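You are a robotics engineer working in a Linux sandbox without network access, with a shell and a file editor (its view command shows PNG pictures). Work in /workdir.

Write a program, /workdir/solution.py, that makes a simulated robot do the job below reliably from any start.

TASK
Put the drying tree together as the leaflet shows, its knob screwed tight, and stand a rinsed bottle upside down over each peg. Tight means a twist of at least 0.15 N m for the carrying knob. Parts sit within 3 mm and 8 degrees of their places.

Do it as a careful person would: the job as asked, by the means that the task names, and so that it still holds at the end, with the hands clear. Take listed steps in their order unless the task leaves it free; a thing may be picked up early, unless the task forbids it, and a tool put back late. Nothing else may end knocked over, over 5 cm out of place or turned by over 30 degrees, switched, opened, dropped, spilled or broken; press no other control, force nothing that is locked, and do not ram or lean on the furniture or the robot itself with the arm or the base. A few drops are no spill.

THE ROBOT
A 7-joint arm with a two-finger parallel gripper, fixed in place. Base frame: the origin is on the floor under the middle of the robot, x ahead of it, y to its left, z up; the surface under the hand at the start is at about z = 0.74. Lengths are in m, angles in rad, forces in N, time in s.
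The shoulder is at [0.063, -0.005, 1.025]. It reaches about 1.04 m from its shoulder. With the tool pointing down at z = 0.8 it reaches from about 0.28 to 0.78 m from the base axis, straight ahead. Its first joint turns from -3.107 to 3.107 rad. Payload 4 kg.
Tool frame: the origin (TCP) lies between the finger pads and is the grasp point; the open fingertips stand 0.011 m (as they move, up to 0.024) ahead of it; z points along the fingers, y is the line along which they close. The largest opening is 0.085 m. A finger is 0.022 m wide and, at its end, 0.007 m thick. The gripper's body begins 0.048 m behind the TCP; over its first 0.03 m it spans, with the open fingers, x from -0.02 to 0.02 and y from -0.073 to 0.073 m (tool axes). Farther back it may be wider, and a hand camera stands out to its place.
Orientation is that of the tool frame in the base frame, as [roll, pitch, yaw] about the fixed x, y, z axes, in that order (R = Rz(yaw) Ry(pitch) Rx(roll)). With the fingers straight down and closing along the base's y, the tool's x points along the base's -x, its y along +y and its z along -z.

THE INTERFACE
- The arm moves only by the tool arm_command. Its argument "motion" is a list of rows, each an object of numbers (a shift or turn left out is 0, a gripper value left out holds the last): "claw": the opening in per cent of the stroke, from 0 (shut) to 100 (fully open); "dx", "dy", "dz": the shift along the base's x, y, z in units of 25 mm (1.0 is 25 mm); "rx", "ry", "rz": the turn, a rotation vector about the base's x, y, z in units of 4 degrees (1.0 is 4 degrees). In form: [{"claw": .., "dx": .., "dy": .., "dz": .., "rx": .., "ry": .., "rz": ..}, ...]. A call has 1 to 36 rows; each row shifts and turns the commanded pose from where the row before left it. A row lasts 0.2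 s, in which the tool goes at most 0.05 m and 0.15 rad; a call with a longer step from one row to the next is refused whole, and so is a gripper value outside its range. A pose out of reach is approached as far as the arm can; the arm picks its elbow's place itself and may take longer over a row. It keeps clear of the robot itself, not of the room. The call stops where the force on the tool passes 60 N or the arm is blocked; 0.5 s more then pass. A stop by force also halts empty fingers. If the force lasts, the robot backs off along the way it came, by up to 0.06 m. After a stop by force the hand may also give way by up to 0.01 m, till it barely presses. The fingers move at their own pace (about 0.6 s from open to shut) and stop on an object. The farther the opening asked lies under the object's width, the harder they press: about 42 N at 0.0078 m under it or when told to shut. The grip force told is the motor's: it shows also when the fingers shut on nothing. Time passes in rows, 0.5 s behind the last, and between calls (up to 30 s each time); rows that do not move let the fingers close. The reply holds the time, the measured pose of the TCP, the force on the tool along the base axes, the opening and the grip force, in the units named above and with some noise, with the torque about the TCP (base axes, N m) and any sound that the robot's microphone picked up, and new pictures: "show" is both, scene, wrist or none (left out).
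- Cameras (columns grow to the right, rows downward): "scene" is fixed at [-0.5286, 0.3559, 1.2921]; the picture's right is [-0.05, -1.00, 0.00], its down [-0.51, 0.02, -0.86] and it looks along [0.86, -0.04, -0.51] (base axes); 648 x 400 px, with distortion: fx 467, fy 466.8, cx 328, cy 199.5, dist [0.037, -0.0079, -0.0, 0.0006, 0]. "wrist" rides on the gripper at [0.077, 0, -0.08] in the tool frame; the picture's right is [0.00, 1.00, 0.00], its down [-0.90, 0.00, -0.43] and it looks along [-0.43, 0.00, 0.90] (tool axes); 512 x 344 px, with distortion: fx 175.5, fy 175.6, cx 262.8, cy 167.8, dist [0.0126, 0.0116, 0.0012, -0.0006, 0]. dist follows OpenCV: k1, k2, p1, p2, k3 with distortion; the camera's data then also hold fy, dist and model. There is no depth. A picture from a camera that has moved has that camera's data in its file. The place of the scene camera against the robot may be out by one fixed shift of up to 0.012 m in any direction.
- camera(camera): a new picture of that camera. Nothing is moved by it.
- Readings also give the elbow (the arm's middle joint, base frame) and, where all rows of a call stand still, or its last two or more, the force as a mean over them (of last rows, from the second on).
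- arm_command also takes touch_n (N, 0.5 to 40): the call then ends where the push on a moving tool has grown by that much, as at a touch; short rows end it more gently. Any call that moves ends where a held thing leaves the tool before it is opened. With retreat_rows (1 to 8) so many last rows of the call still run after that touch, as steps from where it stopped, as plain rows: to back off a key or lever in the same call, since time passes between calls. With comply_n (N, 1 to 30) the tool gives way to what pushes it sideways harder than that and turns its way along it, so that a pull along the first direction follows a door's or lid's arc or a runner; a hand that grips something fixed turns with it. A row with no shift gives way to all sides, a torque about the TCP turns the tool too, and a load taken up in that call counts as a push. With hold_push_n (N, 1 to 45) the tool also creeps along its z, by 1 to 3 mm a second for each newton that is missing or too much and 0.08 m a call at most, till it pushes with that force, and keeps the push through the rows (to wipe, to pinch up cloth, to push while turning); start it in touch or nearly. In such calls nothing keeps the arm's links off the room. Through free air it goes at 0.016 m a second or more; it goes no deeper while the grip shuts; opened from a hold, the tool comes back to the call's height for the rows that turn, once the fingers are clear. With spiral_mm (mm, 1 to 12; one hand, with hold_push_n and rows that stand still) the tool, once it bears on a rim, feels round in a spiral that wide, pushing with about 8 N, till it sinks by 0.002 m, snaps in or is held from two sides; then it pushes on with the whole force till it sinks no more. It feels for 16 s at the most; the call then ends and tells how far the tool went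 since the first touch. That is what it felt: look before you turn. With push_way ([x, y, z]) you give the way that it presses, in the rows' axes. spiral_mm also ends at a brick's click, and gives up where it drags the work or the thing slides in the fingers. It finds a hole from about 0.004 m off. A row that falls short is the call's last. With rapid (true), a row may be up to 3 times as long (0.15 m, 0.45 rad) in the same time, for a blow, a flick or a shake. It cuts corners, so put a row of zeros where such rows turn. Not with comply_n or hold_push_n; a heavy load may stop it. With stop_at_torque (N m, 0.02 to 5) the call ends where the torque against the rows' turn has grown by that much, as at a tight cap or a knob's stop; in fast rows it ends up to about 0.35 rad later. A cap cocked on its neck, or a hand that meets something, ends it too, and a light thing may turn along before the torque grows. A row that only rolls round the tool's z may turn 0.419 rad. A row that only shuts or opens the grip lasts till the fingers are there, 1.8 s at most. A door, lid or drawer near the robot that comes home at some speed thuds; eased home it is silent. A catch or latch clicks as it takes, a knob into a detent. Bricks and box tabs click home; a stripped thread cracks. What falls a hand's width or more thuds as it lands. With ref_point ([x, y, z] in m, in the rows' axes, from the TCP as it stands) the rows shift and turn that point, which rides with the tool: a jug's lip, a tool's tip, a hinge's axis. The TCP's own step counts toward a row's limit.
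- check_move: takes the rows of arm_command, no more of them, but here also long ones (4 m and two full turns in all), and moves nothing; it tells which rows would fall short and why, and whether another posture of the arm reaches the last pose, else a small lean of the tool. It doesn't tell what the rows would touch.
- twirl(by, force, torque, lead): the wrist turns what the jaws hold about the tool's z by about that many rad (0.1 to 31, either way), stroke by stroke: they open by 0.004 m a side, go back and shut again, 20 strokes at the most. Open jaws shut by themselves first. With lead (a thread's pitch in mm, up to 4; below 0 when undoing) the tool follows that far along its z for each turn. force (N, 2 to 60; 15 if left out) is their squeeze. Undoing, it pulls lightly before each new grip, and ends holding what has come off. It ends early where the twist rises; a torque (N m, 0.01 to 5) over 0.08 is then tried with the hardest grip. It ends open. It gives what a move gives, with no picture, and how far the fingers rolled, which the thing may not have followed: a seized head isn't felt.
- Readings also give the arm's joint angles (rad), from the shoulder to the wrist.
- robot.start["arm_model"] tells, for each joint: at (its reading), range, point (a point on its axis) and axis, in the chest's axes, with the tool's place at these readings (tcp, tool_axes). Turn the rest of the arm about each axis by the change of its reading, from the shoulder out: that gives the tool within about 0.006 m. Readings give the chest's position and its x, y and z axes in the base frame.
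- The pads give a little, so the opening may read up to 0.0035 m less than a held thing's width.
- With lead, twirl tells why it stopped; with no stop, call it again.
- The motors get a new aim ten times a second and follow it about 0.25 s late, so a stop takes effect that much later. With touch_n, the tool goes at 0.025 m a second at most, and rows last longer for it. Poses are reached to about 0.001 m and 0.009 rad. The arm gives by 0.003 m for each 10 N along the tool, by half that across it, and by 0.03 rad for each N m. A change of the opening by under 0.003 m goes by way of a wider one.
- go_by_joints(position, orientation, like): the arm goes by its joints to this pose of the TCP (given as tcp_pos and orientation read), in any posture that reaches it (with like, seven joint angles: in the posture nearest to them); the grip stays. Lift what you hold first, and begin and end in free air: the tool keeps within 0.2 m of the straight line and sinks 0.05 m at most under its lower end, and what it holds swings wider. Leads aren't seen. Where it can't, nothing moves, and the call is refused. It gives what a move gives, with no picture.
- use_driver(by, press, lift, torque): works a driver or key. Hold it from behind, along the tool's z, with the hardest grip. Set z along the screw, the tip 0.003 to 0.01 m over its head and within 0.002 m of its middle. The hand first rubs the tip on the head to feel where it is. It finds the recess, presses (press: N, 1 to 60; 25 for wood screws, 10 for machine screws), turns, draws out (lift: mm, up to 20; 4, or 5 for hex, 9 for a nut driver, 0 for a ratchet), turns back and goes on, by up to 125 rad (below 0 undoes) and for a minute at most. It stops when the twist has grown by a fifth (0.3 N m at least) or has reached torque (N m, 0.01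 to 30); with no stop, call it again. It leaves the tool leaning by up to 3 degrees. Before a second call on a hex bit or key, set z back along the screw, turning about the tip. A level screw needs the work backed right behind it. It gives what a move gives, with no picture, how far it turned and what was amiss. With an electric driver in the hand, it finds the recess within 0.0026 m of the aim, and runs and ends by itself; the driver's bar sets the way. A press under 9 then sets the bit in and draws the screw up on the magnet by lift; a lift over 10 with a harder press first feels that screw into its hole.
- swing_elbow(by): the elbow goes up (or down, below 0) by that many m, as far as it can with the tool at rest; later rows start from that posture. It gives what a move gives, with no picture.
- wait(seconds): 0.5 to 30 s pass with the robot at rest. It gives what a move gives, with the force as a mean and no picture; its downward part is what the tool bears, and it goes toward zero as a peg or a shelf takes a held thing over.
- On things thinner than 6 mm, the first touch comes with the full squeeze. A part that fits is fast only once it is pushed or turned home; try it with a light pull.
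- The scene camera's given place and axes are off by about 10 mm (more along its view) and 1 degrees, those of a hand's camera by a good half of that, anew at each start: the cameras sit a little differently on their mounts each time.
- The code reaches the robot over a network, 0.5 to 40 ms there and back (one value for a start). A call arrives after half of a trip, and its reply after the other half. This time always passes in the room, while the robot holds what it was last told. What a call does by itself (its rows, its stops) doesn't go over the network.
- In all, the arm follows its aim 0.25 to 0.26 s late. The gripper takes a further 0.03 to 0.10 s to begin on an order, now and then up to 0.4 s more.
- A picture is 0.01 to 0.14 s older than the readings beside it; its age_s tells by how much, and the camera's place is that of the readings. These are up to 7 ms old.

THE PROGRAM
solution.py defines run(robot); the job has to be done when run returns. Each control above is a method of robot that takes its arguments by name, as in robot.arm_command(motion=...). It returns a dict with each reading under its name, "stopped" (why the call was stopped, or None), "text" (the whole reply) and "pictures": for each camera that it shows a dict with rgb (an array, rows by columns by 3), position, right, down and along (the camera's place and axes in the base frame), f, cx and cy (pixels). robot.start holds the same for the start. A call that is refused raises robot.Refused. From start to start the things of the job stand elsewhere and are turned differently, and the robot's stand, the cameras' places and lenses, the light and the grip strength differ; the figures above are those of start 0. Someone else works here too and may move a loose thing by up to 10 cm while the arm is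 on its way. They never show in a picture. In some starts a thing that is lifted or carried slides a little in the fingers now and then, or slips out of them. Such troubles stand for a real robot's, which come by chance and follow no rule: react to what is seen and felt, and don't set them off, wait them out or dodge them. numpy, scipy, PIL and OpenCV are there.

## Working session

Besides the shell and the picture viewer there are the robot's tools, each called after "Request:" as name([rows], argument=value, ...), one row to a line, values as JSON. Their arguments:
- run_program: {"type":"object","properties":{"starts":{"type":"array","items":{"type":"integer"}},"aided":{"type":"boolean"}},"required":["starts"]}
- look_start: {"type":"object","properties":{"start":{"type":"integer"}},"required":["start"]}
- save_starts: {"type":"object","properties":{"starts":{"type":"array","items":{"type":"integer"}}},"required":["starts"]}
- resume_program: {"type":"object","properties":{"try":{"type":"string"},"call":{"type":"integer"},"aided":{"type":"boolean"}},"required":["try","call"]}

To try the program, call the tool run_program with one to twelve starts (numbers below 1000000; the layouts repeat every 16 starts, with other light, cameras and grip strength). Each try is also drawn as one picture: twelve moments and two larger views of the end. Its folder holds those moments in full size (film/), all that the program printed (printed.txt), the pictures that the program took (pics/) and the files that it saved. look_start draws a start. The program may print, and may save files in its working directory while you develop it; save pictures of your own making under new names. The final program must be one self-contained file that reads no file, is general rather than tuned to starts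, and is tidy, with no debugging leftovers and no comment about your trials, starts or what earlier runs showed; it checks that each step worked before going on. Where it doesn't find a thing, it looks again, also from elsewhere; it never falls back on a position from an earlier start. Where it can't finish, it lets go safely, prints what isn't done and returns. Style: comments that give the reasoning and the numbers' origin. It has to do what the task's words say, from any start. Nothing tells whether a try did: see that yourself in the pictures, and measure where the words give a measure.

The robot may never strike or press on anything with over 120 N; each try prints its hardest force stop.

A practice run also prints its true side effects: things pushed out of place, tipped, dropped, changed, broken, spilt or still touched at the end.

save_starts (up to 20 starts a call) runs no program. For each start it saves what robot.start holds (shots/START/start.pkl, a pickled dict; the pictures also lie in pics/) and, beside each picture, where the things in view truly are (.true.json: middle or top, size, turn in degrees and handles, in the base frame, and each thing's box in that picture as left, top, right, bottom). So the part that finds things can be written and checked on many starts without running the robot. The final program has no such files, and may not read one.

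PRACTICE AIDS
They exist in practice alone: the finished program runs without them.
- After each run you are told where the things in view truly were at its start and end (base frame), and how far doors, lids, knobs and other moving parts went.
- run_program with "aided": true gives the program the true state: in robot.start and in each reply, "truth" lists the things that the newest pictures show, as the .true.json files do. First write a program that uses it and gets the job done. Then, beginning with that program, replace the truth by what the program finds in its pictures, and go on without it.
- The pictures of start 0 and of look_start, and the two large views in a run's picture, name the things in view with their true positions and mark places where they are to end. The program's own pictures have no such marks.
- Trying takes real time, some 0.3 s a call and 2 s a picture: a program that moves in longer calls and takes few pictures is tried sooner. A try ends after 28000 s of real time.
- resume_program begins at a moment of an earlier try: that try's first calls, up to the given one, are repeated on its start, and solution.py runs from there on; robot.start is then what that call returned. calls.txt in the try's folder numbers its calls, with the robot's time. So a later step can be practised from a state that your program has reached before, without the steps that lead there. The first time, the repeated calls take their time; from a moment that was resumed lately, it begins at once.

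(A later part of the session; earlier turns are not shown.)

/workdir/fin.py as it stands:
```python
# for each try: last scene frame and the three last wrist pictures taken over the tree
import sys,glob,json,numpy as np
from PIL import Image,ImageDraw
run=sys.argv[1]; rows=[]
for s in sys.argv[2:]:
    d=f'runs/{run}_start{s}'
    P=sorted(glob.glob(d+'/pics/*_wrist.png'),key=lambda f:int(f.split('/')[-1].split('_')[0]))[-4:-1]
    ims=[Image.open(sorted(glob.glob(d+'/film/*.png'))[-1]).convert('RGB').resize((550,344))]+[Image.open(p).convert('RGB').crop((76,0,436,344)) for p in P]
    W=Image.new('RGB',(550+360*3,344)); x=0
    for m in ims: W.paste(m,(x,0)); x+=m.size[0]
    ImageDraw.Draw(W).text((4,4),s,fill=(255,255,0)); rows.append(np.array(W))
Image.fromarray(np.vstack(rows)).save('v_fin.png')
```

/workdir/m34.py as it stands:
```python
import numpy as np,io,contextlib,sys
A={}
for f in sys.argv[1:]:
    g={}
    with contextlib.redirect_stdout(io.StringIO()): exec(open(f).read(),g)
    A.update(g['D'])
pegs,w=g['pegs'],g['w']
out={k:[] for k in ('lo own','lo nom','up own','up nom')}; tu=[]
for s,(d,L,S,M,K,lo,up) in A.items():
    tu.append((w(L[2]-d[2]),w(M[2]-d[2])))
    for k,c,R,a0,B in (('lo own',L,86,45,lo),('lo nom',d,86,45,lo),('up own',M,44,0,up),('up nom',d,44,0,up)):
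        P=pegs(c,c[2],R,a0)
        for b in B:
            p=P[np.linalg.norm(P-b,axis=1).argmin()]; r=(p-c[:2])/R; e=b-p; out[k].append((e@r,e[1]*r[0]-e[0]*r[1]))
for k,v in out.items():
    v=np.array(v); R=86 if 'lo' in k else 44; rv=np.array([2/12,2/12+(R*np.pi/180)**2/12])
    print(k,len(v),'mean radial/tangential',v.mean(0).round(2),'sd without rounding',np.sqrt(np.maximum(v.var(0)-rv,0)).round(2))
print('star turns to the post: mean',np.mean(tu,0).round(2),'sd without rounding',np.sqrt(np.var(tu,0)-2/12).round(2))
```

```bash
cd /workdir && cat runs/041_start662345/printed.txt; sed -n 1,140p runs/041_start662345/calls.txt | cut -c1-170 | sed -n 55,125p; cat sheet.py
```

```text
Trouble: the large peg star does not show in the fingers as it should
Trouble: the large peg star does not show in the fingers as it should
The tree and its bottles are up.
55 155.9 s arm_command
56 156.7 s arm_command
57 160.0 s go_by_joints
58 161.0 s go_by_joints
59 161.7 s arm_command
60 162.5 s arm_command
61 165.5 s arm_command
62 166.5 s arm_command
63 167.6 s arm_command
64 170.5 s arm_command
65 171.2 s arm_command
66 171.9 s arm_command
67 175.0 s arm_command
68 176.2 s arm_command
69 176.9 s arm_command
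70 177.7 s arm_command
71 181.5 s arm_command
72 182.3 s arm_command
73 183.8 s go_by_joints
74 184.6 s arm_command
75 185.3 s arm_command
76 189.0 s arm_command
77 189.7 s arm_command
78 190.4 s arm_command
79 194.1 s arm_command
80 195.0 s arm_command
81 196.2 s arm_command
82 200.3 s arm_command
83 201.1 s arm_command
84 201.8 s arm_command
85 204.4 s arm_command
86 206.7 s arm_command
87 208.2 s arm_command
88 208.9 s arm_command
89 209.7 s arm_command
90 214.7 s arm_command
91 215.4 s arm_command
92 216.6 s go_by_joints
93 219.7 s go_by_joints
94 223.2 s arm_command
95 224.6 s arm_command
96 225.3 s arm_command
97 226.2 s arm_command
98 227.9 s arm_command
99 230.8 s arm_command
100 232.3 s go_by_joints
101 233.1 s arm_command
102 233.6 s check_move
103 234.3 s arm_command
104 238.1 s arm_command
105 239.0 s arm_command
106 239.7 s arm_command
107 241.7 s arm_command
108 245.2 s go_by_joints
109 246.2 s go_by_joints
110 246.9 s arm_command
111 248.8 s arm_command
112 249.5 s arm_command
113 253.0 s arm_command
114 254.0 s arm_command
115 255.1 s arm_command
116 260.2 s arm_command
117 261.6 s arm_command
118 262.3 s arm_command
119 265.5 s arm_command
120 268.6 s arm_command
121 269.3 s arm_command
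122 271.0 s go_by_joints
123 271.8 s arm_command
124 278.1 s go_by_joints
125 278.8 s arm_command
import sys,glob,numpy as np
from PIL import Image,ImageDraw
d,a,b=sys.argv[1],int(sys.argv[2]),int(sys.argv[3]); k=float(sys.argv[4]) if len(sys.argv)>4 else 0.5
P=sorted(glob.glob(f'runs/{d}/pics/*_wrist.png'),key=lambda f:int(f.split('/')[-1].split('_')[0]))[a:b]
w,h=int(512*k),int(344*k); n=1600//w
W=Image.new('RGB',(w*n,h*((len(P)+n-1)//n)))
for i,p in enumerate(P):
    m=Image.open(p).convert('RGB').resize((w,h)); ImageDraw.Draw(m).text((3,3),'%d #%s'%(a+i,p.split('/')[-1].split('_')[0]),fill=(255,255,0)); W.paste(m,(w*(i%n),h*(i//n)))
W.save(sys.argv[5] if len(sys.argv)>5 else 'v_sheet.png')
```

```bash
cd /workdir && python3 sheet.py 041_start662345 24 44 0.625
```

```text
(no output)
```

View /workdir/v_sheet.png

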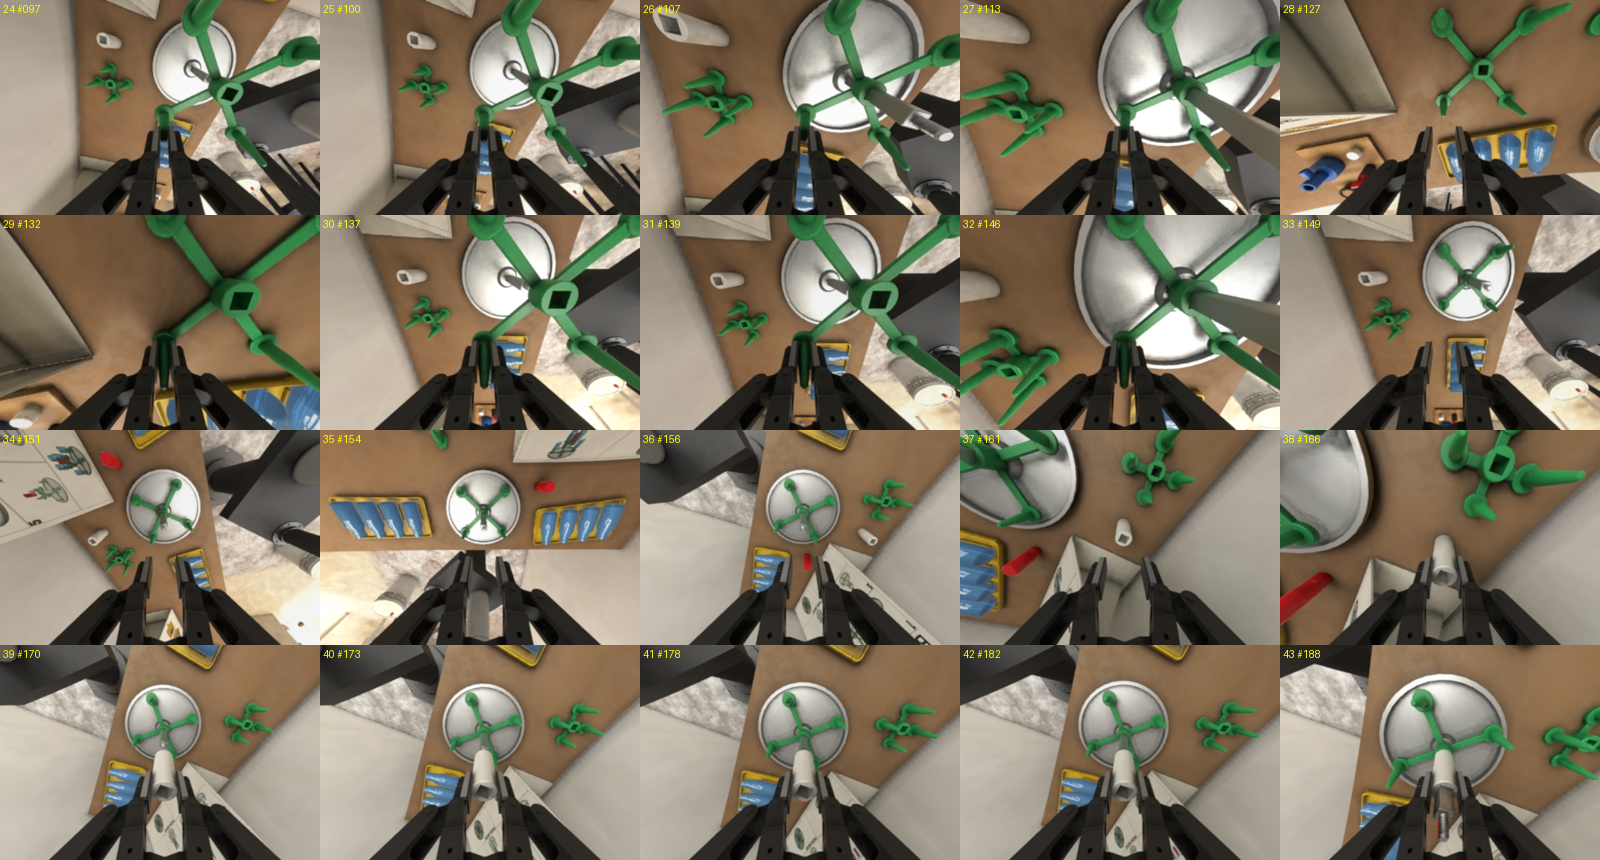

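Request:
run_program(starts=[800000,810017,820034,830051,840068,850085,860102,870119,880136,890153,900170,910187])

```text
start 800000: the program ran to its end; ended at 962 s after 408 calls; force stops 0; side effects: none; picture: runs/042_start800000/film.png
truly, at the start (base frame, m): drip dish middle [0.311, 0.361, 0.821], turned -45.0 degrees; large peg star middle [0.203, 0.646, 0.771], turned -65.0 degrees; spacer sleeve middle [0.593, 0.169, 0.775], turned 123.0 degrees; small peg star middle [0.437, 0.526, 0.771], turned -61.0 degrees; rinsed bottle middle [-0.031, 0.601, 0.764], turned -46.0 degrees; rinsed bottle middle [0.011, 0.558, 0.764], turned -46.0 degrees; rinsed bottle middle [0.052, 0.515, 0.764], turned -46.0 degrees; rinsed bottle middle [0.094, 0.472, 0.764], turned -46.0 degrees; rinsed bottle middle [0.408, 0.157, 0.764], turned -36.0 degrees; rinsed bottle middle [0.457, 0.122, 0.764], turned -36.0 degrees; rinsed bottle middle [0.505, 0.086, 0.764], turned -36.0 degrees; rinsed bottle middle [0.553, 0.05, 0.764], turned -36.0 degrees; carrying knob middle [0.527, 0.267, 0.774], turned -148.0 degrees; bottle tray middle [0.481, 0.104, 0.747], turned -36.0 degrees; drying tree leaflet middle [0.669, 0.308, 0.873], turned -45.0 degrees
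truly, at the end (base frame, m): drip dish middle [0.311, 0.361, 0.821], turned -45.0 degrees; large peg star middle [0.311, 0.361, 0.793], turned -45.0 degrees; spacer sleeve middle [0.311, 0.361, 0.827], turned 135.0 degrees; small peg star middle [0.31, 0.361, 0.893], turned -45.0 degrees; rinsed bottle middle [0.311, 0.448, 0.825], turned -119.0 degrees; rinsed bottle middle [0.31, 0.275, 0.825], turned 29.0 degrees; rinsed bottle middle [0.398, 0.362, 0.825], turned 30.0 degrees; rinsed bottle middle [0.341, 0.391, 0.925], turned 69.0 degrees; rinsed bottle middle [0.341, 0.33, 0.925], turned 5.0 degrees; rinsed bottle middle [0.279, 0.393, 0.925], turned -137.0 degrees; rinsed bottle middle [0.278, 0.33, 0.925], turned -1.0 degrees; rinsed bottle middle [0.226, 0.361, 0.825], turned -128.0 degrees; carrying knob middle [0.311, 0.361, 0.921], turned -148.0 degrees; bottle tray middle [0.482, 0.103, 0.747], turned -36.0 degrees; drying tree leaflet middle [0.669, 0.308, 0.873], turned -45.0 degrees
The tree and its bottles are up.

start 810017: the program ran to its end; ended at 1034 s after 436 calls; force stops 0; side effects: none; picture: runs/042_start810017/film.png
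truly, at the start (base frame, m): drip dish middle [0.443, 0.279, 0.821], turned -51.0 degrees; large peg star middle [0.283, 0.683, 0.771], turned -132.0 degrees; spacer sleeve middle [0.67, 0.18, 0.775], turned 142.0 degrees; small peg star middle [0.429, 0.576, 0.771], turned -131.0 degrees; rinsed bottle middle [0.128, 0.565, 0.764], turned -44.0 degrees; rinsed bottle middle [0.171, 0.524, 0.764], turned -44.0 degrees; rinsed bottle middle [0.215, 0.483, 0.764], turned -44.0 degrees; rinsed bottle middle [0.258, 0.441, 0.764], turned -44.0 degrees; rinsed bottle middle [0.55, 0.101, 0.764], turned -44.0 degrees; rinsed bottle middle [0.593, 0.059, 0.764], turned -44.0 degrees; rinsed bottle middle [0.636, 0.017, 0.764], turned -44.0 degrees; rinsed bottle middle [0.679, -0.025, 0.764], turned -44.0 degrees; carrying knob middle [0.756, 0.052, 0.774], turned 53.0 degrees; bottle tray middle [0.614, 0.038, 0.747], turned -44.0 degrees
truly, at the end (base frame, m): drip dish middle [0.444, 0.278, 0.821], turned -51.0 degrees; large peg star middle [0.445, 0.278, 0.793], turned -141.0 degrees; spacer sleeve middle [0.444, 0.278, 0.827], turned 129.0 degrees; small peg star middle [0.444, 0.279, 0.893], turned -141.0 degrees; rinsed bottle middle [0.453, 0.364, 0.825], turned -121.0 degrees; rinsed bottle middle [0.436, 0.193, 0.825], turned 20.0 degrees; rinsed bottle middle [0.412, 0.25, 0.925], turned -93.0 degrees; rinsed bottle middle [0.416, 0.312, 0.925], turned -124.0 degrees; rinsed bottle middle [0.473, 0.245, 0.925], turned 27.0 degrees; rinsed bottle middle [0.479, 0.307, 0.925], turned -12.0 degrees; rinsed bottle middle [0.359, 0.287, 0.825], turned -109.0 degrees; rinsed bottle middle [0.529, 0.272, 0.825], turned 35.0 degrees; carrying knob middle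 [0.444, 0.278, 0.921], turned 54.0 degrees; bottle tray middle [0.614, 0.038, 0.747], turned -44.0 degrees
The tree and its bottles are up.

start 820034: the program ran to its end; ended at 933 s after 404 calls; force stops 0; side effects: none; picture: runs/042_start820034/film.png
truly, at the start (base frame, m): drip dish middle [0.402, 0.081, 0.821], turned 174.0 degrees; large peg star middle [0.577, 0.461, 0.771], turned 156.0 degrees; spacer sleeve middle [0.581, 0.059, 0.775], turned -7.0 degrees; small peg star middle [0.619, 0.241, 0.771], turned 162.0 degrees; rinsed bottle middle [0.371, 0.469, 0.764], turned -87.0 degrees; rinsed bottle middle [0.375, 0.409, 0.764], turned -87.0 degrees; rinsed bottle middle [0.377, 0.349, 0.764], turned -87.0 degrees; rinsed bottle middle [0.38, 0.289, 0.764], turned -87.0 degrees; rinsed bottle middle [0.376, -0.157, 0.764], turned -72.0 degrees; rinsed bottle middle [0.394, -0.214, 0.764], turned -72.0 degrees; rinsed bottle middle [0.413, -0.271, 0.764], turned -72.0 degrees; rinsed bottle middle [0.431, -0.328, 0.764], turned -72.0 degrees; carrying knob middle [0.678, 0.12, 0.774], turned 165.0 degrees; drying tree leaflet middle [0.641, -0.205, 0.873], turned -90.0 degrees
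truly, at the end (base frame, m): drip dish middle [0.402, 0.081, 0.821], turned 174.0 degrees; large peg star middle [0.401, 0.081, 0.793], turned 175.0 degrees; spacer sleeve middle [0.402, 0.08, 0.827], turned -5.0 degrees; small peg star middle [0.402, 0.08, 0.893], turned 174.0 degrees; rinsed bottle middle [0.468, 0.135, 0.825], turned -170.0 degrees; rinsed bottle middle [0.336, 0.026, 0.825], turned 3.0 degrees; rinsed bottle middle [0.346, 0.147, 0.825], turned -139.0 degrees; rinsed bottle middle [0.357, 0.084, 0.925], turned -155.0 degrees; rinsed bottle middle [0.397, 0.036, 0.925], turned -16.0 degrees; rinsed bottle middle [0.407, 0.123, 0.925], turned -164.0 degrees; rinsed bottle middle [0.445, 0.077, 0.925], turned 26.0 degrees; rinsed bottle middle [0.457, 0.016, 0.825], turned 1.0 degrees; carrying knob middle [0.402, 0.081, 0.921], turned 100.0 degrees; drying tree leaflet middle [0.641, -0.205, 0.873], turned -90.0 degrees
The tree and its bottles are up.

start 830051: the program ran to its end; ended at 1085 s after 451 calls; force stops 0; side effects: none; picture: runs/042_start830051/film.png
truly, at the start (base frame, m): drip dish middle [0.302, 0.338, 0.821], turned -44.0 degrees; large peg star middle [0.225, 0.753, 0.771], turned 129.0 degrees; spacer sleeve middle [0.475, 0.295, 0.775], turned -66.0 degrees; small peg star middle [0.377, 0.608, 0.771], turned -82.0 degrees; rinsed bottle middle [0.042, 0.59, 0.764], turned -46.0 degrees; rinsed bottle middle [0.084, 0.547, 0.764], turned -46.0 degrees; rinsed bottle middle [0.125, 0.503, 0.764], turned -46.0 degrees; rinsed bottle middle [0.167, 0.46, 0.764], turned -46.0 degrees; rinsed bottle middle [0.434, 0.193, 0.764], turned -47.0 degrees; rinsed bottle middle [0.474, 0.149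, 0.764], turned -47.0 degrees; rinsed bottle middle [0.515, 0.105, 0.764], turned -47.0 degrees; rinsed bottle middle [0.556, 0.061, 0.764], turned -47.0 degrees; carrying knob middle [0.425, 0.48, 0.774], turned -155.0 degrees; bottle tray middle [0.104, 0.525, 0.747], turned -46.0 degrees
truly, at the end (base frame, m): drip dish middle [0.302, 0.338, 0.821], turned -44.0 degrees; large peg star middle [0.302, 0.339, 0.793], turned 46.0 degrees; spacer sleeve middle [0.302, 0.339, 0.827], turned -46.0 degrees; small peg star middle [0.302, 0.338, 0.893], turned -134.0 degrees; rinsed bottle middle [0.301, 0.425, 0.825], turned -114.0 degrees; rinsed bottle middle [0.304, 0.254, 0.825], turned 22.0 degrees; rinsed bottle middle [0.387, 0.341, 0.825], turned 30.0 degrees; rinsed bottle middle [0.332, 0.371, 0.925], turned 68.0 degrees; rinsed bottle middle [0.333, 0.308, 0.925], turned 6.0 degrees; rinsed bottle middle [0.271, 0.368, 0.925], turned -143.0 degrees; rinsed bottle middle [0.271, 0.307, 0.925], turned 1.0 degrees; rinsed bottle middle [0.217, 0.337, 0.825], turned -133.0 degrees; carrying knob middle [0.302, 0.338, 0.921], turned 150.0 degrees; bottle tray middle [0.105, 0.524, 0.747], turned -46.0 degrees
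The tree and its bottles are up.

start 840068: the program ran to its end; ended at 1027 s after 439 calls; force stops 0; side effects: none; picture: runs/042_start840068/film.png
truly, at the start (base frame, m): drip dish middle [0.4, 0.373, 0.821], turned -45.0 degrees; large peg star middle [0.289, 0.784, 0.771], turned -26.0 degrees; spacer sleeve middle [0.54, 0.507, 0.775], turned 125.0 degrees; small peg star middle [0.485, 0.629, 0.771], turned -2.0 degrees; rinsed bottle middle [0.114, 0.638, 0.764], turned -55.0 degrees; rinsed bottle middle [0.148, 0.589, 0.764], turned -55.0 degrees; rinsed bottle middle [0.183, 0.539, 0.764], turned -55.0 degrees; rinsed bottle middle [0.217, 0.49, 0.764], turned -55.0 degrees; rinsed bottle middle [0.528, 0.254, 0.764], turned -49.0 degrees; rinsed bottle middle [0.567, 0.208, 0.764], turned -49.0 degrees; rinsed bottle middle [0.607, 0.163, 0.764], turned -49.0 degrees; rinsed bottle middle [0.646, 0.117, 0.764], turned -49.0 degrees; carrying knob middle [0.744, 0.1, 0.774], turned -139.0 degrees; bottle tray middle [0.587, 0.186, 0.747], turned -49.0 degrees; drying tree leaflet middle [0.761, 0.349, 0.873], turned -43.0 degrees
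truly, at the end (base frame, m): drip dish middle [0.4, 0.373, 0.821], turned -45.0 degrees; large peg star middle [0.4, 0.374, 0.793], turned -135.0 degrees; spacer sleeve middle [0.4, 0.374, 0.827], turned 135.0 degrees; small peg star middle [0.4, 0.373, 0.893], turned -45.0 degrees; rinsed bottle middle [0.4, 0.46, 0.825], turned -123.0 degrees; rinsed bottle middle [0.399, 0.29, 0.825], turned 14.0 degrees; rinsed bottle middle [0.431, 0.406, 0.925], turned -67.0 degrees; rinsed bottle middle [0.431, 0.343, 0.925], turned 12.0 degrees; rinsed bottle middle [0.368, 0.405, 0.925], turned -109.0 degrees; rinsed bottle middle [0.368, 0.343, 0.925], turned -1.0 degrees; rinsed bottle middle [0.315, 0.374, 0.825], turned -121.0 degrees; rinsed bottle middle [0.486, 0.374, 0.825], turned 30.0 degrees; carrying knob middle [0.4, 0.373, 0.921], turned -93.0 degrees; bottle tray middle [0.587, 0.186, 0.747], turned -49.0 degrees; drying tree leaflet middle [0.761, 0.349, 0.873], turned -43.0 degrees
The tree and its bottles are up.

start 850085: the program ran to its end; ended at 960 s after 397 calls; force stops 0; side effects: none; picture: runs/042_start850085/film.png
truly, at the start (base frame, m): drip dish middle [0.416, -0.015, 0.821], turned -92.0 degrees; large peg star middle [0.586, 0.367, 0.771], turned -93.0 degrees; spacer sleeve middle [0.605, -0.012, 0.775], turned -25.0 degrees; small peg star middle [0.652, 0.191, 0.771], turned 86.0 degrees; rinsed bottle middle [0.385, 0.401, 0.764], turned -100.0 degrees; rinsed bottle middle [0.375, 0.342, 0.764], turned -100.0 degrees; rinsed bottle middle [0.365, 0.282, 0.764], turned -100.0 degrees; rinsed bottle middle [0.355, 0.223, 0.764], turned -100.0 degrees; rinsed bottle middle [0.387, -0.19, 0.764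], turned -88.0 degrees; rinsed bottle middle [0.389, -0.25, 0.764], turned -88.0 degrees; rinsed bottle middle [0.391, -0.31, 0.764], turned -88.0 degrees; rinsed bottle middle [0.393, -0.37, 0.764], turned -88.0 degrees; carrying knob middle [0.505, -0.25, 0.774], turned -80.0 degrees; drying tree leaflet middle [0.646, -0.304, 0.873], turned -90.0 degrees; bottle tray middle [0.39, -0.28, 0.747], turned -88.0 degrees
truly, at the end (base frame, m): drip dish middle [0.416, -0.015, 0.821], turned -92.0 degrees; large peg star middle [0.416, -0.015, 0.793], turned -91.0 degrees; spacer sleeve middle [0.416, -0.015, 0.827], turned -1.0 degrees; small peg star middle [0.416, -0.015, 0.893], turned 88.0 degrees; rinsed bottle middle [0.476, -0.077, 0.825], turned -8.0 degrees; rinsed bottle middle [0.357, 0.048, 0.825], turned -165.0 degrees; rinsed bottle middle [0.46, -0.016, 0.925], turned 172.0 degrees; rinsed bottle middle [0.414, -0.059, 0.925], turned -17.0 degrees; rinsed bottle middle [0.417, 0.029, 0.925], turned -161.0 degrees; rinsed bottle middle [0.371, -0.014, 0.925], turned -49.0 degrees; rinsed bottle middle [0.354, -0.074, 0.825], turned -26.0 degrees; rinsed bottle middle [0.479, 0.046, 0.825], turned -165.0 degrees; carrying knob middle [0.416, -0.015, 0.921], turned -103.0 degrees; drying tree leaflet middle [0.646, -0.304, 0.873], turned -90.0 degrees
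The tree and its bottles are up.

start 860102: the program ran to its end; ended at 1222 s after 530 calls; force stops 0; side effects: none; picture: runs/042_start860102/film.png
truly, at the start (base frame, m): drip dish middle [0.346, 0.467, 0.821], turned -45.0 degrees; large peg star middle [0.294, 0.777, 0.771], turned -96.0 degrees; spacer sleeve middle [0.504, 0.39, 0.775], turned 72.0 degrees; small peg star middle [0.468, 0.651, 0.771], turned -64.0 degrees; rinsed bottle middle [0.064, 0.708, 0.764], turned -58.0 degrees; rinsed bottle middle [0.095, 0.657, 0.764], turned -58.0 degrees; rinsed bottle middle [0.127, 0.606, 0.764], turned -58.0 degrees; rinsed bottle middle [0.158, 0.555, 0.764], turned -58.0 degrees; rinsed bottle middle [0.431, 0.29, 0.764], turned -44.0 degrees; rinsed bottle middle [0.474, 0.248, 0.764], turned -44.0 degrees; rinsed bottle middle [0.517, 0.207, 0.764], turned -44.0 degrees; rinsed bottle middle [0.56, 0.165, 0.764], turned -44.0 degrees; carrying knob middle [0.656, 0.088, 0.774], turned -161.0 degrees; bottle tray middle [0.111, 0.631, 0.747], turned -58.0 degrees; bottle tray middle [0.495, 0.228, 0.747], turned -44.0 degrees
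truly, at the end (base frame, m): drip dish middle [0.347, 0.467, 0.821], turned -45.0 degrees; large peg star middle [0.346, 0.466, 0.793], turned -45.0 degrees; spacer sleeve middle [0.347, 0.466, 0.827], turned 46.0 degrees; small peg star middle [0.346, 0.467, 0.893], turned -45.0 degrees; rinsed bottle middle [0.346, 0.38, 0.825], turned -22.0 degrees; rinsed bottle middle [0.345, 0.553, 0.825], turned -111.0 degrees; rinsed bottle middle [0.432, 0.467, 0.825], turned 47.0 degrees; rinsed bottle middle [0.26, 0.467, 0.825], turned -115.0 degrees; rinsed bottle middle [0.378, 0.435, 0.925], turned 19.0 degrees; rinsed bottle middle [0.314, 0.499, 0.925], turned -115.0 degrees; rinsed bottle middle [0.315, 0.435, 0.925], turned -8.0 degrees; rinsed bottle middle [0.377, 0.496, 0.925], turned -33.0 degrees; carrying knob middle [0.347, 0.467, 0.921], turned -113.0 degrees; bottle tray middle [0.111, 0.632, 0.747], turned -58.0 degrees
The tree and its bottles are up.

start 870119: the program ran to its end; ended at 993 s after 425 calls; force stops 0; side effects: none; picture: runs/042_start870119/film.png
truly, at the start (base frame, m): drip dish middle [0.453, 0.361, 0.821], turned -45.0 degrees; large peg star middle [0.283, 0.715, 0.771], turned -144.0 degrees; spacer sleeve middle [0.726, -0.032, 0.775], turned -101.0 degrees; small peg star middle [0.477, 0.59, 0.771], turned 22.0 degrees; rinsed bottle middle [0.109, 0.611, 0.764], turned -46.0 degrees; rinsed bottle middle [0.151, 0.568, 0.764], turned -46.0 degrees; rinsed bottle middle [0.192, 0.524, 0.764], turned -46.0 degrees; rinsed bottle middle [0.234, 0.481, 0.764], turned -46.0 degrees; rinsed bottle middle [0.522, 0.187, 0.764], turned -47.0 degrees; rinsed bottle middle [0.563, 0.143, 0.764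], turned -47.0 degrees; rinsed bottle middle [0.603, 0.099, 0.764], turned -47.0 degrees; rinsed bottle middle [0.644, 0.055, 0.764], turned -47.0 degrees; carrying knob middle [0.7, 0.189, 0.774], turned -1.0 degrees; bottle tray middle [0.583, 0.121, 0.747], turned -47.0 degrees
truly, at the end (base frame, m): drip dish middle [0.398, 0.395, 0.821], turned -44.0 degrees; large peg star middle [0.398, 0.395, 0.793], turned -134.0 degrees; spacer sleeve middle [0.398, 0.395, 0.827], turned -44.0 degrees; small peg star middle [0.398, 0.395, 0.893], turned 46.0 degrees; rinsed bottle middle [0.397, 0.481, 0.825], turned -126.0 degrees; rinsed bottle middle [0.483, 0.397, 0.825], turned 34.0 degrees; rinsed bottle middle [0.427, 0.426, 0.925], turned -66.0 degrees; rinsed bottle middle [0.367, 0.426, 0.925], turned -103.0 degrees; rinsed bottle middle [0.428, 0.365, 0.925], turned 31.0 degrees; rinsed bottle middle [0.367, 0.364, 0.925], turned -1.0 degrees; rinsed bottle middle [0.312, 0.395, 0.825], turned -97.0 degrees; rinsed bottle middle [0.398, 0.311, 0.825], turned 16.0 degrees; carrying knob middle [0.398, 0.395, 0.921], turned 21.0 degrees; bottle tray middle [0.583, 0.12, 0.747], turned -47.0 degrees
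The tree and its bottles are up.

start 880136: the program ran to its end; ended at 987 s after 419 calls; force stops 0; side effects: none; picture: runs/042_start880136/film.png
truly, at the start (base frame, m): drip dish middle [0.317, 0.395, 0.821], turned -44.0 degrees; large peg star middle [0.189, 0.76, 0.771], turned -44.0 degrees; spacer sleeve middle [0.489, 0.332, 0.775], turned 81.0 degrees; small peg star middle [0.335, 0.661, 0.771], turned -19.0 degrees; rinsed bottle middle [0.041, 0.633, 0.764], turned -49.0 degrees; rinsed bottle middle [0.08, 0.587, 0.764], turned -49.0 degrees; rinsed bottle middle [0.119, 0.542, 0.764], turned -49.0 degrees; rinsed bottle middle [0.158, 0.496, 0.764], turned -49.0 degrees; rinsed bottle middle [0.408, 0.235, 0.764], turned -45.0 degrees; rinsed bottle middle [0.451, 0.192, 0.764], turned -45.0 degrees; rinsed bottle middle [0.493, 0.15, 0.764], turned -45.0 degrees; rinsed bottle middle [0.536, 0.108, 0.764], turned -45.0 degrees; carrying knob middle [0.4, 0.526, 0.774], turned 133.0 degrees; bottle tray middle [0.099, 0.565, 0.747], turned -49.0 degrees
truly, at the end (base frame, m): drip dish middle [0.317, 0.395, 0.821], turned -44.0 degrees; large peg star middle [0.318, 0.395, 0.793], turned -44.0 degrees; spacer sleeve middle [0.317, 0.395, 0.827], turned 134.0 degrees; small peg star middle [0.317, 0.395, 0.893], turned -45.0 degrees; rinsed bottle middle [0.318, 0.48, 0.825], turned -111.0 degrees; rinsed bottle middle [0.318, 0.309, 0.825], turned 10.0 degrees; rinsed bottle middle [0.402, 0.397, 0.825], turned 46.0 degrees; rinsed bottle middle [0.231, 0.394, 0.825], turned -125.0 degrees; rinsed bottle middle [0.347, 0.364, 0.925], turned 21.0 degrees; rinsed bottle middle [0.286, 0.427, 0.925],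 turned -128.0 degrees; rinsed bottle middle [0.285, 0.364, 0.925], turned 6.0 degrees; rinsed bottle middle [0.348, 0.426, 0.925], turned -22.0 degrees; carrying knob middle [0.317, 0.395, 0.921], turned 127.0 degrees; bottle tray middle [0.1, 0.563, 0.747], turned -49.0 degrees
Trouble: the carrying knob slipped out of the fingers
The tree and its bottles are up.

start 890153: the program ran to its end; ended at 961 s after 392 calls; force stops 0; side effects: none; picture: runs/042_start890153/film.png
truly, at the start (base frame, m): drip dish middle [0.372, 0.28, 0.821], turned -44.0 degrees; large peg star middle [0.274, 0.641, 0.771], turned -147.0 degrees; spacer sleeve middle [0.53, 0.438, 0.775], turned -129.0 degrees; small peg star middle [0.447, 0.516, 0.771], turned -122.0 degrees; rinsed bottle middle [0.074, 0.543, 0.764], turned -44.0 degrees; rinsed bottle middle [0.117, 0.501, 0.764], turned -44.0 degrees; rinsed bottle middle [0.16, 0.46, 0.764], turned -44.0 degrees; rinsed bottle middle [0.203, 0.418, 0.764], turned -44.0 degrees; rinsed bottle middle [0.486, 0.092, 0.764], turned -38.0 degrees; rinsed bottle middle [0.533, 0.054, 0.764], turned -38.0 degrees; rinsed bottle middle [0.58, 0.017, 0.764], turned -38.0 degrees; rinsed bottle middle [0.627, -0.02, 0.764], turned -38.0 degrees; carrying knob middle [0.541, 0.217, 0.774], turned -52.0 degrees; bottle tray middle [0.139, 0.481, 0.747], turned -44.0 degrees
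truly, at the end (base frame, m): drip dish middle [0.372, 0.28, 0.821], turned -44.0 degrees; large peg star middle [0.372, 0.28, 0.793], turned 136.0 degrees; spacer sleeve middle [0.373, 0.28, 0.827], turned -134.0 degrees; small peg star middle [0.373, 0.28, 0.893], turned -134.0 degrees; rinsed bottle middle [0.287, 0.279, 0.825], turned -120.0 degrees; rinsed bottle middle [0.374, 0.195, 0.825], turned 17.0 degrees; rinsed bottle middle [0.403, 0.31, 0.925], turned -15.0 degrees; rinsed bottle middle [0.404, 0.249, 0.925], turned 22.0 degrees; rinsed bottle middle [0.341, 0.312, 0.925], turned -120.0 degrees; rinsed bottle middle [0.342, 0.248, 0.925], turned 15.0 degrees; rinsed bottle middle [0.369, 0.367, 0.825], turned -118.0 degrees; carrying knob middle [0.372, 0.28, 0.921], turned -81.0 degrees; bottle tray middle [0.138, 0.48, 0.747], turned -44.0 degrees
The tree and its bottles are up.

start 900170: the program ran to its end; ended at 971 s after 415 calls; force stops 0; side effects: none; picture: runs/042_start900170/film.png
truly, at the start (base frame, m): drip dish middle [0.315, 0.343, 0.821], turned -44.0 degrees; large peg star middle [0.172, 0.751, 0.771], turned 124.0 degrees; spacer sleeve middle [0.59, -0.035, 0.775], turned -145.0 degrees; small peg star middle [0.309, 0.628, 0.771], turned -53.0 degrees; rinsed bottle middle [-0.01, 0.641, 0.764], turned -56.0 degrees; rinsed bottle middle [0.024, 0.591, 0.764], turned -56.0 degrees; rinsed bottle middle [0.057, 0.542, 0.764], turned -56.0 degrees; rinsed bottle middle [0.091, 0.492, 0.764], turned -56.0 degrees; rinsed bottle middle [0.409, 0.182, 0.764], turned -45.0 degrees; rinsed bottle middle [0.451, 0.14, 0.764], turned -45.0 degrees; rinsed bottle middle [0.493, 0.098, 0.764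], turned -45.0 degrees; rinsed bottle middle [0.536, 0.055, 0.764], turned -45.0 degrees; carrying knob middle [0.443, 0.484, 0.774], turned -91.0 degrees; bottle tray middle [0.472, 0.119, 0.747], turned -45.0 degrees; drying tree leaflet middle [0.669, 0.308, 0.873], turned -45.0 degrees
truly, at the end (base frame, m): drip dish middle [0.314, 0.343, 0.821], turned -44.0 degrees; large peg star middle [0.314, 0.343, 0.793], turned 136.0 degrees; spacer sleeve middle [0.314, 0.343, 0.827], turned -134.0 degrees; small peg star middle [0.314, 0.343, 0.893], turned -44.0 degrees; rinsed bottle middle [0.313, 0.43, 0.825], turned -118.0 degrees; rinsed bottle middle [0.316, 0.258, 0.825], turned 8.0 degrees; rinsed bottle middle [0.4, 0.344, 0.825], turned 32.0 degrees; rinsed bottle middle [0.228, 0.341, 0.825], turned -127.0 degrees; rinsed bottle middle [0.345, 0.313, 0.925], turned 15.0 degrees; rinsed bottle middle [0.282, 0.373, 0.925], turned -136.0 degrees; rinsed bottle middle [0.282, 0.312, 0.925], turned -1.0 degrees; rinsed bottle middle [0.344, 0.375, 0.925], turned -13.0 degrees; carrying knob middle [0.314, 0.343, 0.921], turned -88.0 degrees; drying tree leaflet middle [0.669, 0.308, 0.873], turned -45.0 degrees; bottle tray middle [0.473, 0.118, 0.747], turned -45.0 degrees
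The tree and its bottles are up.

start 910187: the program ran to its end; ended at 1019 s after 436 calls; force stops 0; side effects: none; picture: runs/042_start910187/film.png
truly, at the start (base frame, m): drip dish middle [0.431, 0.361, 0.821], turned -44.0 degrees; large peg star middle [0.326, 0.759, 0.771], turned 163.0 degrees; spacer sleeve middle [0.584, 0.443, 0.775], turned 26.0 degrees; small peg star middle [0.502, 0.604, 0.771], turned -127.0 degrees; rinsed bottle middle [0.124, 0.631, 0.764], turned -36.0 degrees; rinsed bottle middle [0.173, 0.596, 0.764], turned -36.0 degrees; rinsed bottle middle [0.222, 0.561, 0.764], turned -36.0 degrees; rinsed bottle middle [0.27, 0.526, 0.764], turned -36.0 degrees; rinsed bottle middle [0.545, 0.155, 0.764], turned -44.0 degrees; rinsed bottle middle [0.588, 0.114, 0.764], turned -44.0 degrees; rinsed bottle middle [0.631, 0.072, 0.764], turned -44.0 degrees; rinsed bottle middle [0.674, 0.03, 0.764], turned -44.0 degrees; carrying knob middle [0.708, 0.162, 0.774], turned 43.0 degrees; bottle tray middle [0.197, 0.578, 0.747], turned -36.0 degrees
truly, at the end (base frame, m): drip dish middle [0.431, 0.361, 0.821], turned -44.0 degrees; large peg star middle [0.43, 0.361, 0.793], turned 46.0 degrees; spacer sleeve middle [0.431, 0.361, 0.827], turned 47.0 degrees; small peg star middle [0.431, 0.36, 0.893], turned -134.0 degrees; rinsed bottle middle [0.515, 0.363, 0.825], turned 26.0 degrees; rinsed bottle middle [0.343, 0.36, 0.825], turned -114.0 degrees; rinsed bottle middle [0.432, 0.274, 0.825], turned 18.0 degrees; rinsed bottle middle [0.462, 0.332, 0.925], turned 25.0 degrees; rinsed bottle middle [0.397, 0.391, 0.925], turned -96.0 degrees; rinsed bottle middle [0.462, 0.391, 0.925],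 turned -27.0 degrees; rinsed bottle middle [0.399, 0.33, 0.925], turned 24.0 degrees; rinsed bottle middle [0.429, 0.448, 0.825], turned -108.0 degrees; carrying knob middle [0.431, 0.361, 0.921], turned 79.0 degrees; bottle tray middle [0.198, 0.578, 0.747], turned -36.0 degrees
The tree and its bottles are up.
```

```bash
cd /workdir && cat > m42.py <<'EOF'
import numpy as np
D={
800000:[(311,361,-45),(311,361,-45),(311,361,135),(310,361,-45),(311,361),[(311,448),(310,275),(398,362),(226,361)],[(341,391),(341,330),(279,393),(278,330)]],
810017:[(444,278,-51),(445,278,-141),(444,278,129),(444,279,-141),(444,278),[(453,364),(436,193),(359,287),(529,272)],[(412,250),(416,312),(473,245),(479,307)]],
820034:[(402,81,174),(401,81,175),(402,80,-5),(402,80,174),(402,81),[(468,135),(336,26),(346,147),(457,16)],[(357,84),(397,36),(407,123),(445,77)]],
830051:[(302,338,-44),(302,339,46),(302,339,-46),(302,338,-134),(302,338),[(301,425),(304,254),(387,341),(217,337)],[(332,371),(333,308),(271,368),(271,307)]],
840068:[(400,373,-45),(400,374,-135),(400,374,135),(400,373,-45),(400,373),[(400,460),(399,290),(315,374),(486,374)],[(431,406),(431,343),(368,405),(368,343)]],
850085:[(416,-15,-92),(416,-15,-91),(416,-15,-1),(416,-15,88),(416,-15),[(476,-77),(357,48),(354,-74),(479,46)],[(460,-16),(414,-59),(417,29),(371,-14)]],
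860102:[(347,467,-45),(346,466,-45),(347,466,46),(346,467,-45),(347,467),[(346,380),(345,553),(432,467),(260,467)],[(378,435),(314,499),(315,435),(377,496)]],
870119:[(398,395,-44),(398,395,-134),(398,395,-44),(398,395,46),(398,395),[(397,481),(483,397),(312,395),(398,311)],[(427,426),(367,426),(428,365),(367,364)]],
880136:[(317,395,-44),(318,395,-44),(317,395,134),(317,395,-45),(317,395),[(318,480),(318,309),(402,397),(231,394)],[(347,364),(286,427),(285,364),(348,426)]],
890153:[(372,280,-44),(372,280,136),(373,280,-134),(373,280,-134),(372,280),[(287,279),(374,195),(369,367)],[(403,310),(404,249),(341,312),(342,248)]],
900170:[(314,343,-44),(314,343,136),(314,343,-134),(314,343,-44),(314,343),[(313,430),(316,258),(400,344),(228,341)],[(345,313),(282,373),(282,312),(344,375)]],
910187:[(431,361,-44),(430,361,46),(431,361,47),(431,360,-134),(431,361),[(515,363),(343,360),(432,274),(429,448)],[(462,332),(397,391),(462,391),(399,330)]],
}
exec(open('m33.py').read().split('}\n',1)[1])
EOF
python3 m42.py; python3 m34.py m42.py; python3 fin.py 042 800000 870119 880136 890153 860102
```

```text
800000 ['0.0/0', '0.0/0', '1.0/0'] knob 0.0 to own peg [1.  1.  1.4 1.  1.1 0.2 0.9 0.9] max to nominal 1.9
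810017 ['1.0/0', '0.0/0', '1.0/0'] knob 0.0 to own peg [1.1 0.5 0.5 3.4 2.6 1.2 1.3 0.9] max to nominal 3.0
820034 ['1.0/1', '1.0/1', '1.0/0'] knob 0.0 to own peg [1.7 0.9 0.3 1.1 1.4 0.5 0.9 1.8] max to nominal 2.1
830051 ['1.0/0', '1.0/-2', '0.0/0'] knob 0.0 to own peg [0.5 1.1 1.1 1.1 1.5 0.9 0.9 0.8] max to nominal 2.0
840068 ['1.0/0', '1.0/0', '0.0/0'] knob 0.0 to own peg [0.  2.2 1.  0.  1.9 1.1 1.3 1.4] max to nominal 3.2
850085 ['0.0/1', '0.0/1', '0.0/0'] knob 0.0 to own peg [0.3 1.4 0.8 1.7 0.5 0.5 0.5 1.2] max to nominal 2.4
860102 ['1.4/0', '1.0/1', '1.0/0'] knob 0.0 to own peg [0.  1.4 1.  1.  1.3 1.3 0.9 2.1] max to nominal 2.4
870119 ['0.0/0', '0.0/0', '0.0/0'] knob 0.0 to own peg [0.5 1.1 1.5 2.5 1.7 0.8 1.7 0.8] max to nominal 2.5
880136 ['1.0/0', '0.0/-2', '0.0/-1'] knob 0.0 to own peg [1.8 1.5 2.  1.1 1.1 0.9 0.9 0.2] max to nominal 2.7
890153 ['0.0/0', '1.0/0', '1.0/0'] knob 0.0 to own peg [1.1 1.1 1.8 1.7 0.8 1.5 0.6] max to nominal 1.8
900170 ['0.0/0', '0.0/0', '0.0/0'] knob 0.0 to own peg [1.1 1.1 0.5 0.5 0.9 0.7 1.6 0.7] max to nominal 1.6
910187 ['1.0/0', '0.0/1', '1.0/0'] knob 0.0 to own peg [1.1 1.1 1.1 1.1 2.6 2.4 0.8 2.2] max to nominal 2.4
lo own 47 mean radial/tangential [-0.18 -0.04] sd without rounding [0.8  0.66]
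lo nom 47 mean radial/tangential [-0.18  0.22] sd without rounding [0.95 0.87]
up own 48 mean radial/tangential [-0.04 -0.03] sd without rounding [0.82 0.8 ]
up nom 48 mean radial/tangential [-0.04 -0.09] sd without rounding [0.92 0.88]
star turns to the post: mean [ 0.17 -0.08] sd without rounding [nan nan]
/workdir/m34.py:18: RuntimeWarning: invalid value encountered in sqrt
  print('star turns to the post: mean',np.mean(tu,0).round(2),'sd without rounding',np.sqrt(np.var(tu,0)-2/12).round(2))
```

View /workdir/v_fin.png

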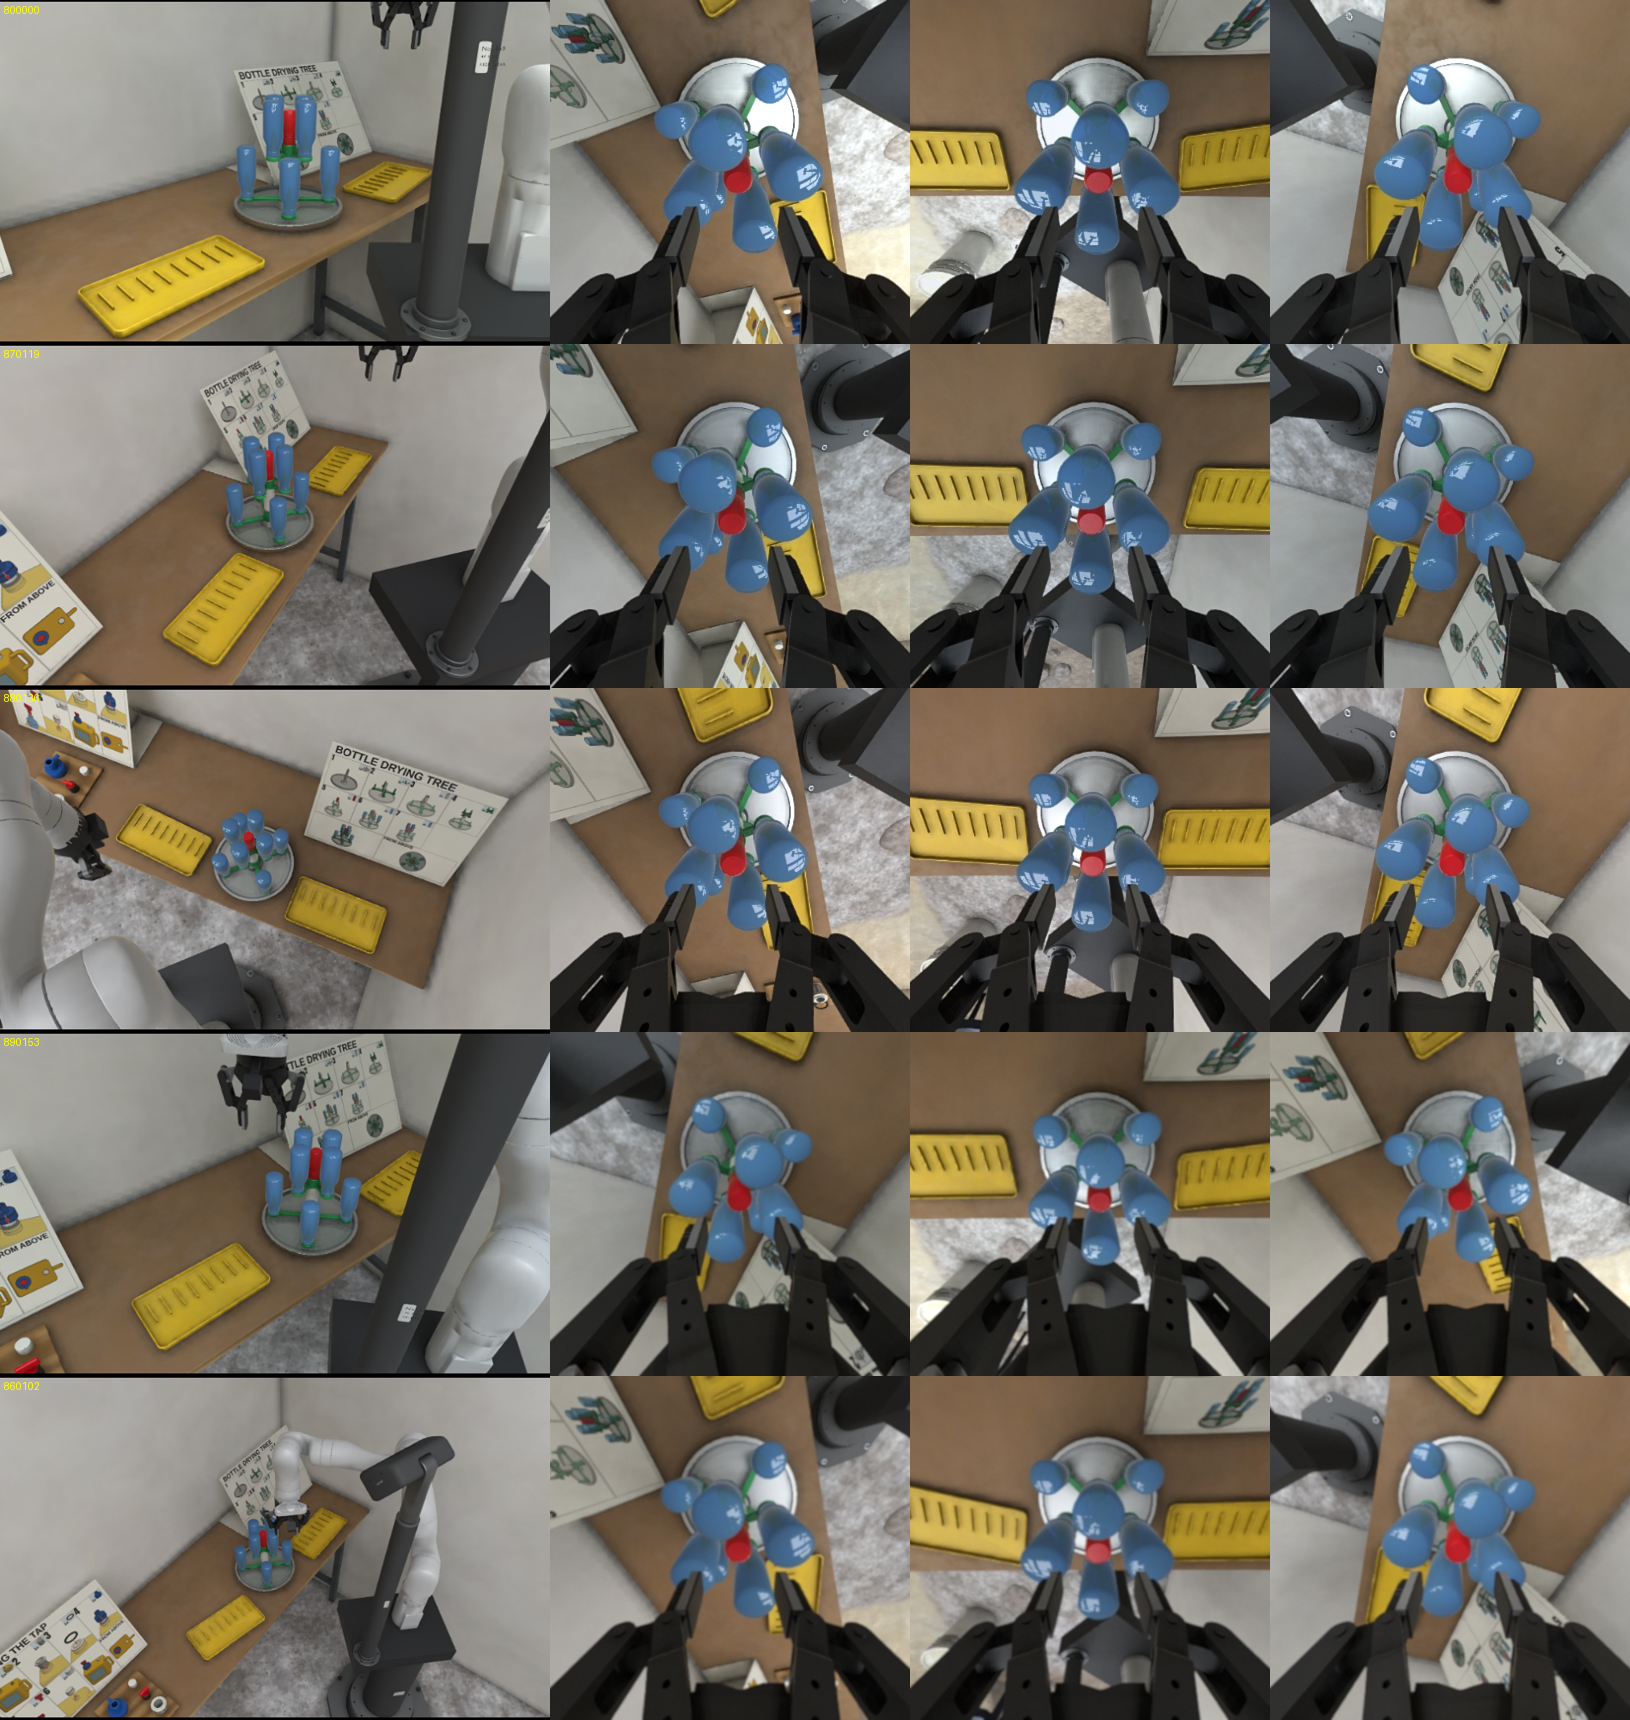

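```bash
cd /workdir && python3 sheet.py 042_start870119 0 18 0.52 v_s1.png; ls runs/042_start880136/pics | wc -l; python3 sheet.py 042_start880136 36 66 0.52 v_s2.png
```

```text
226
```

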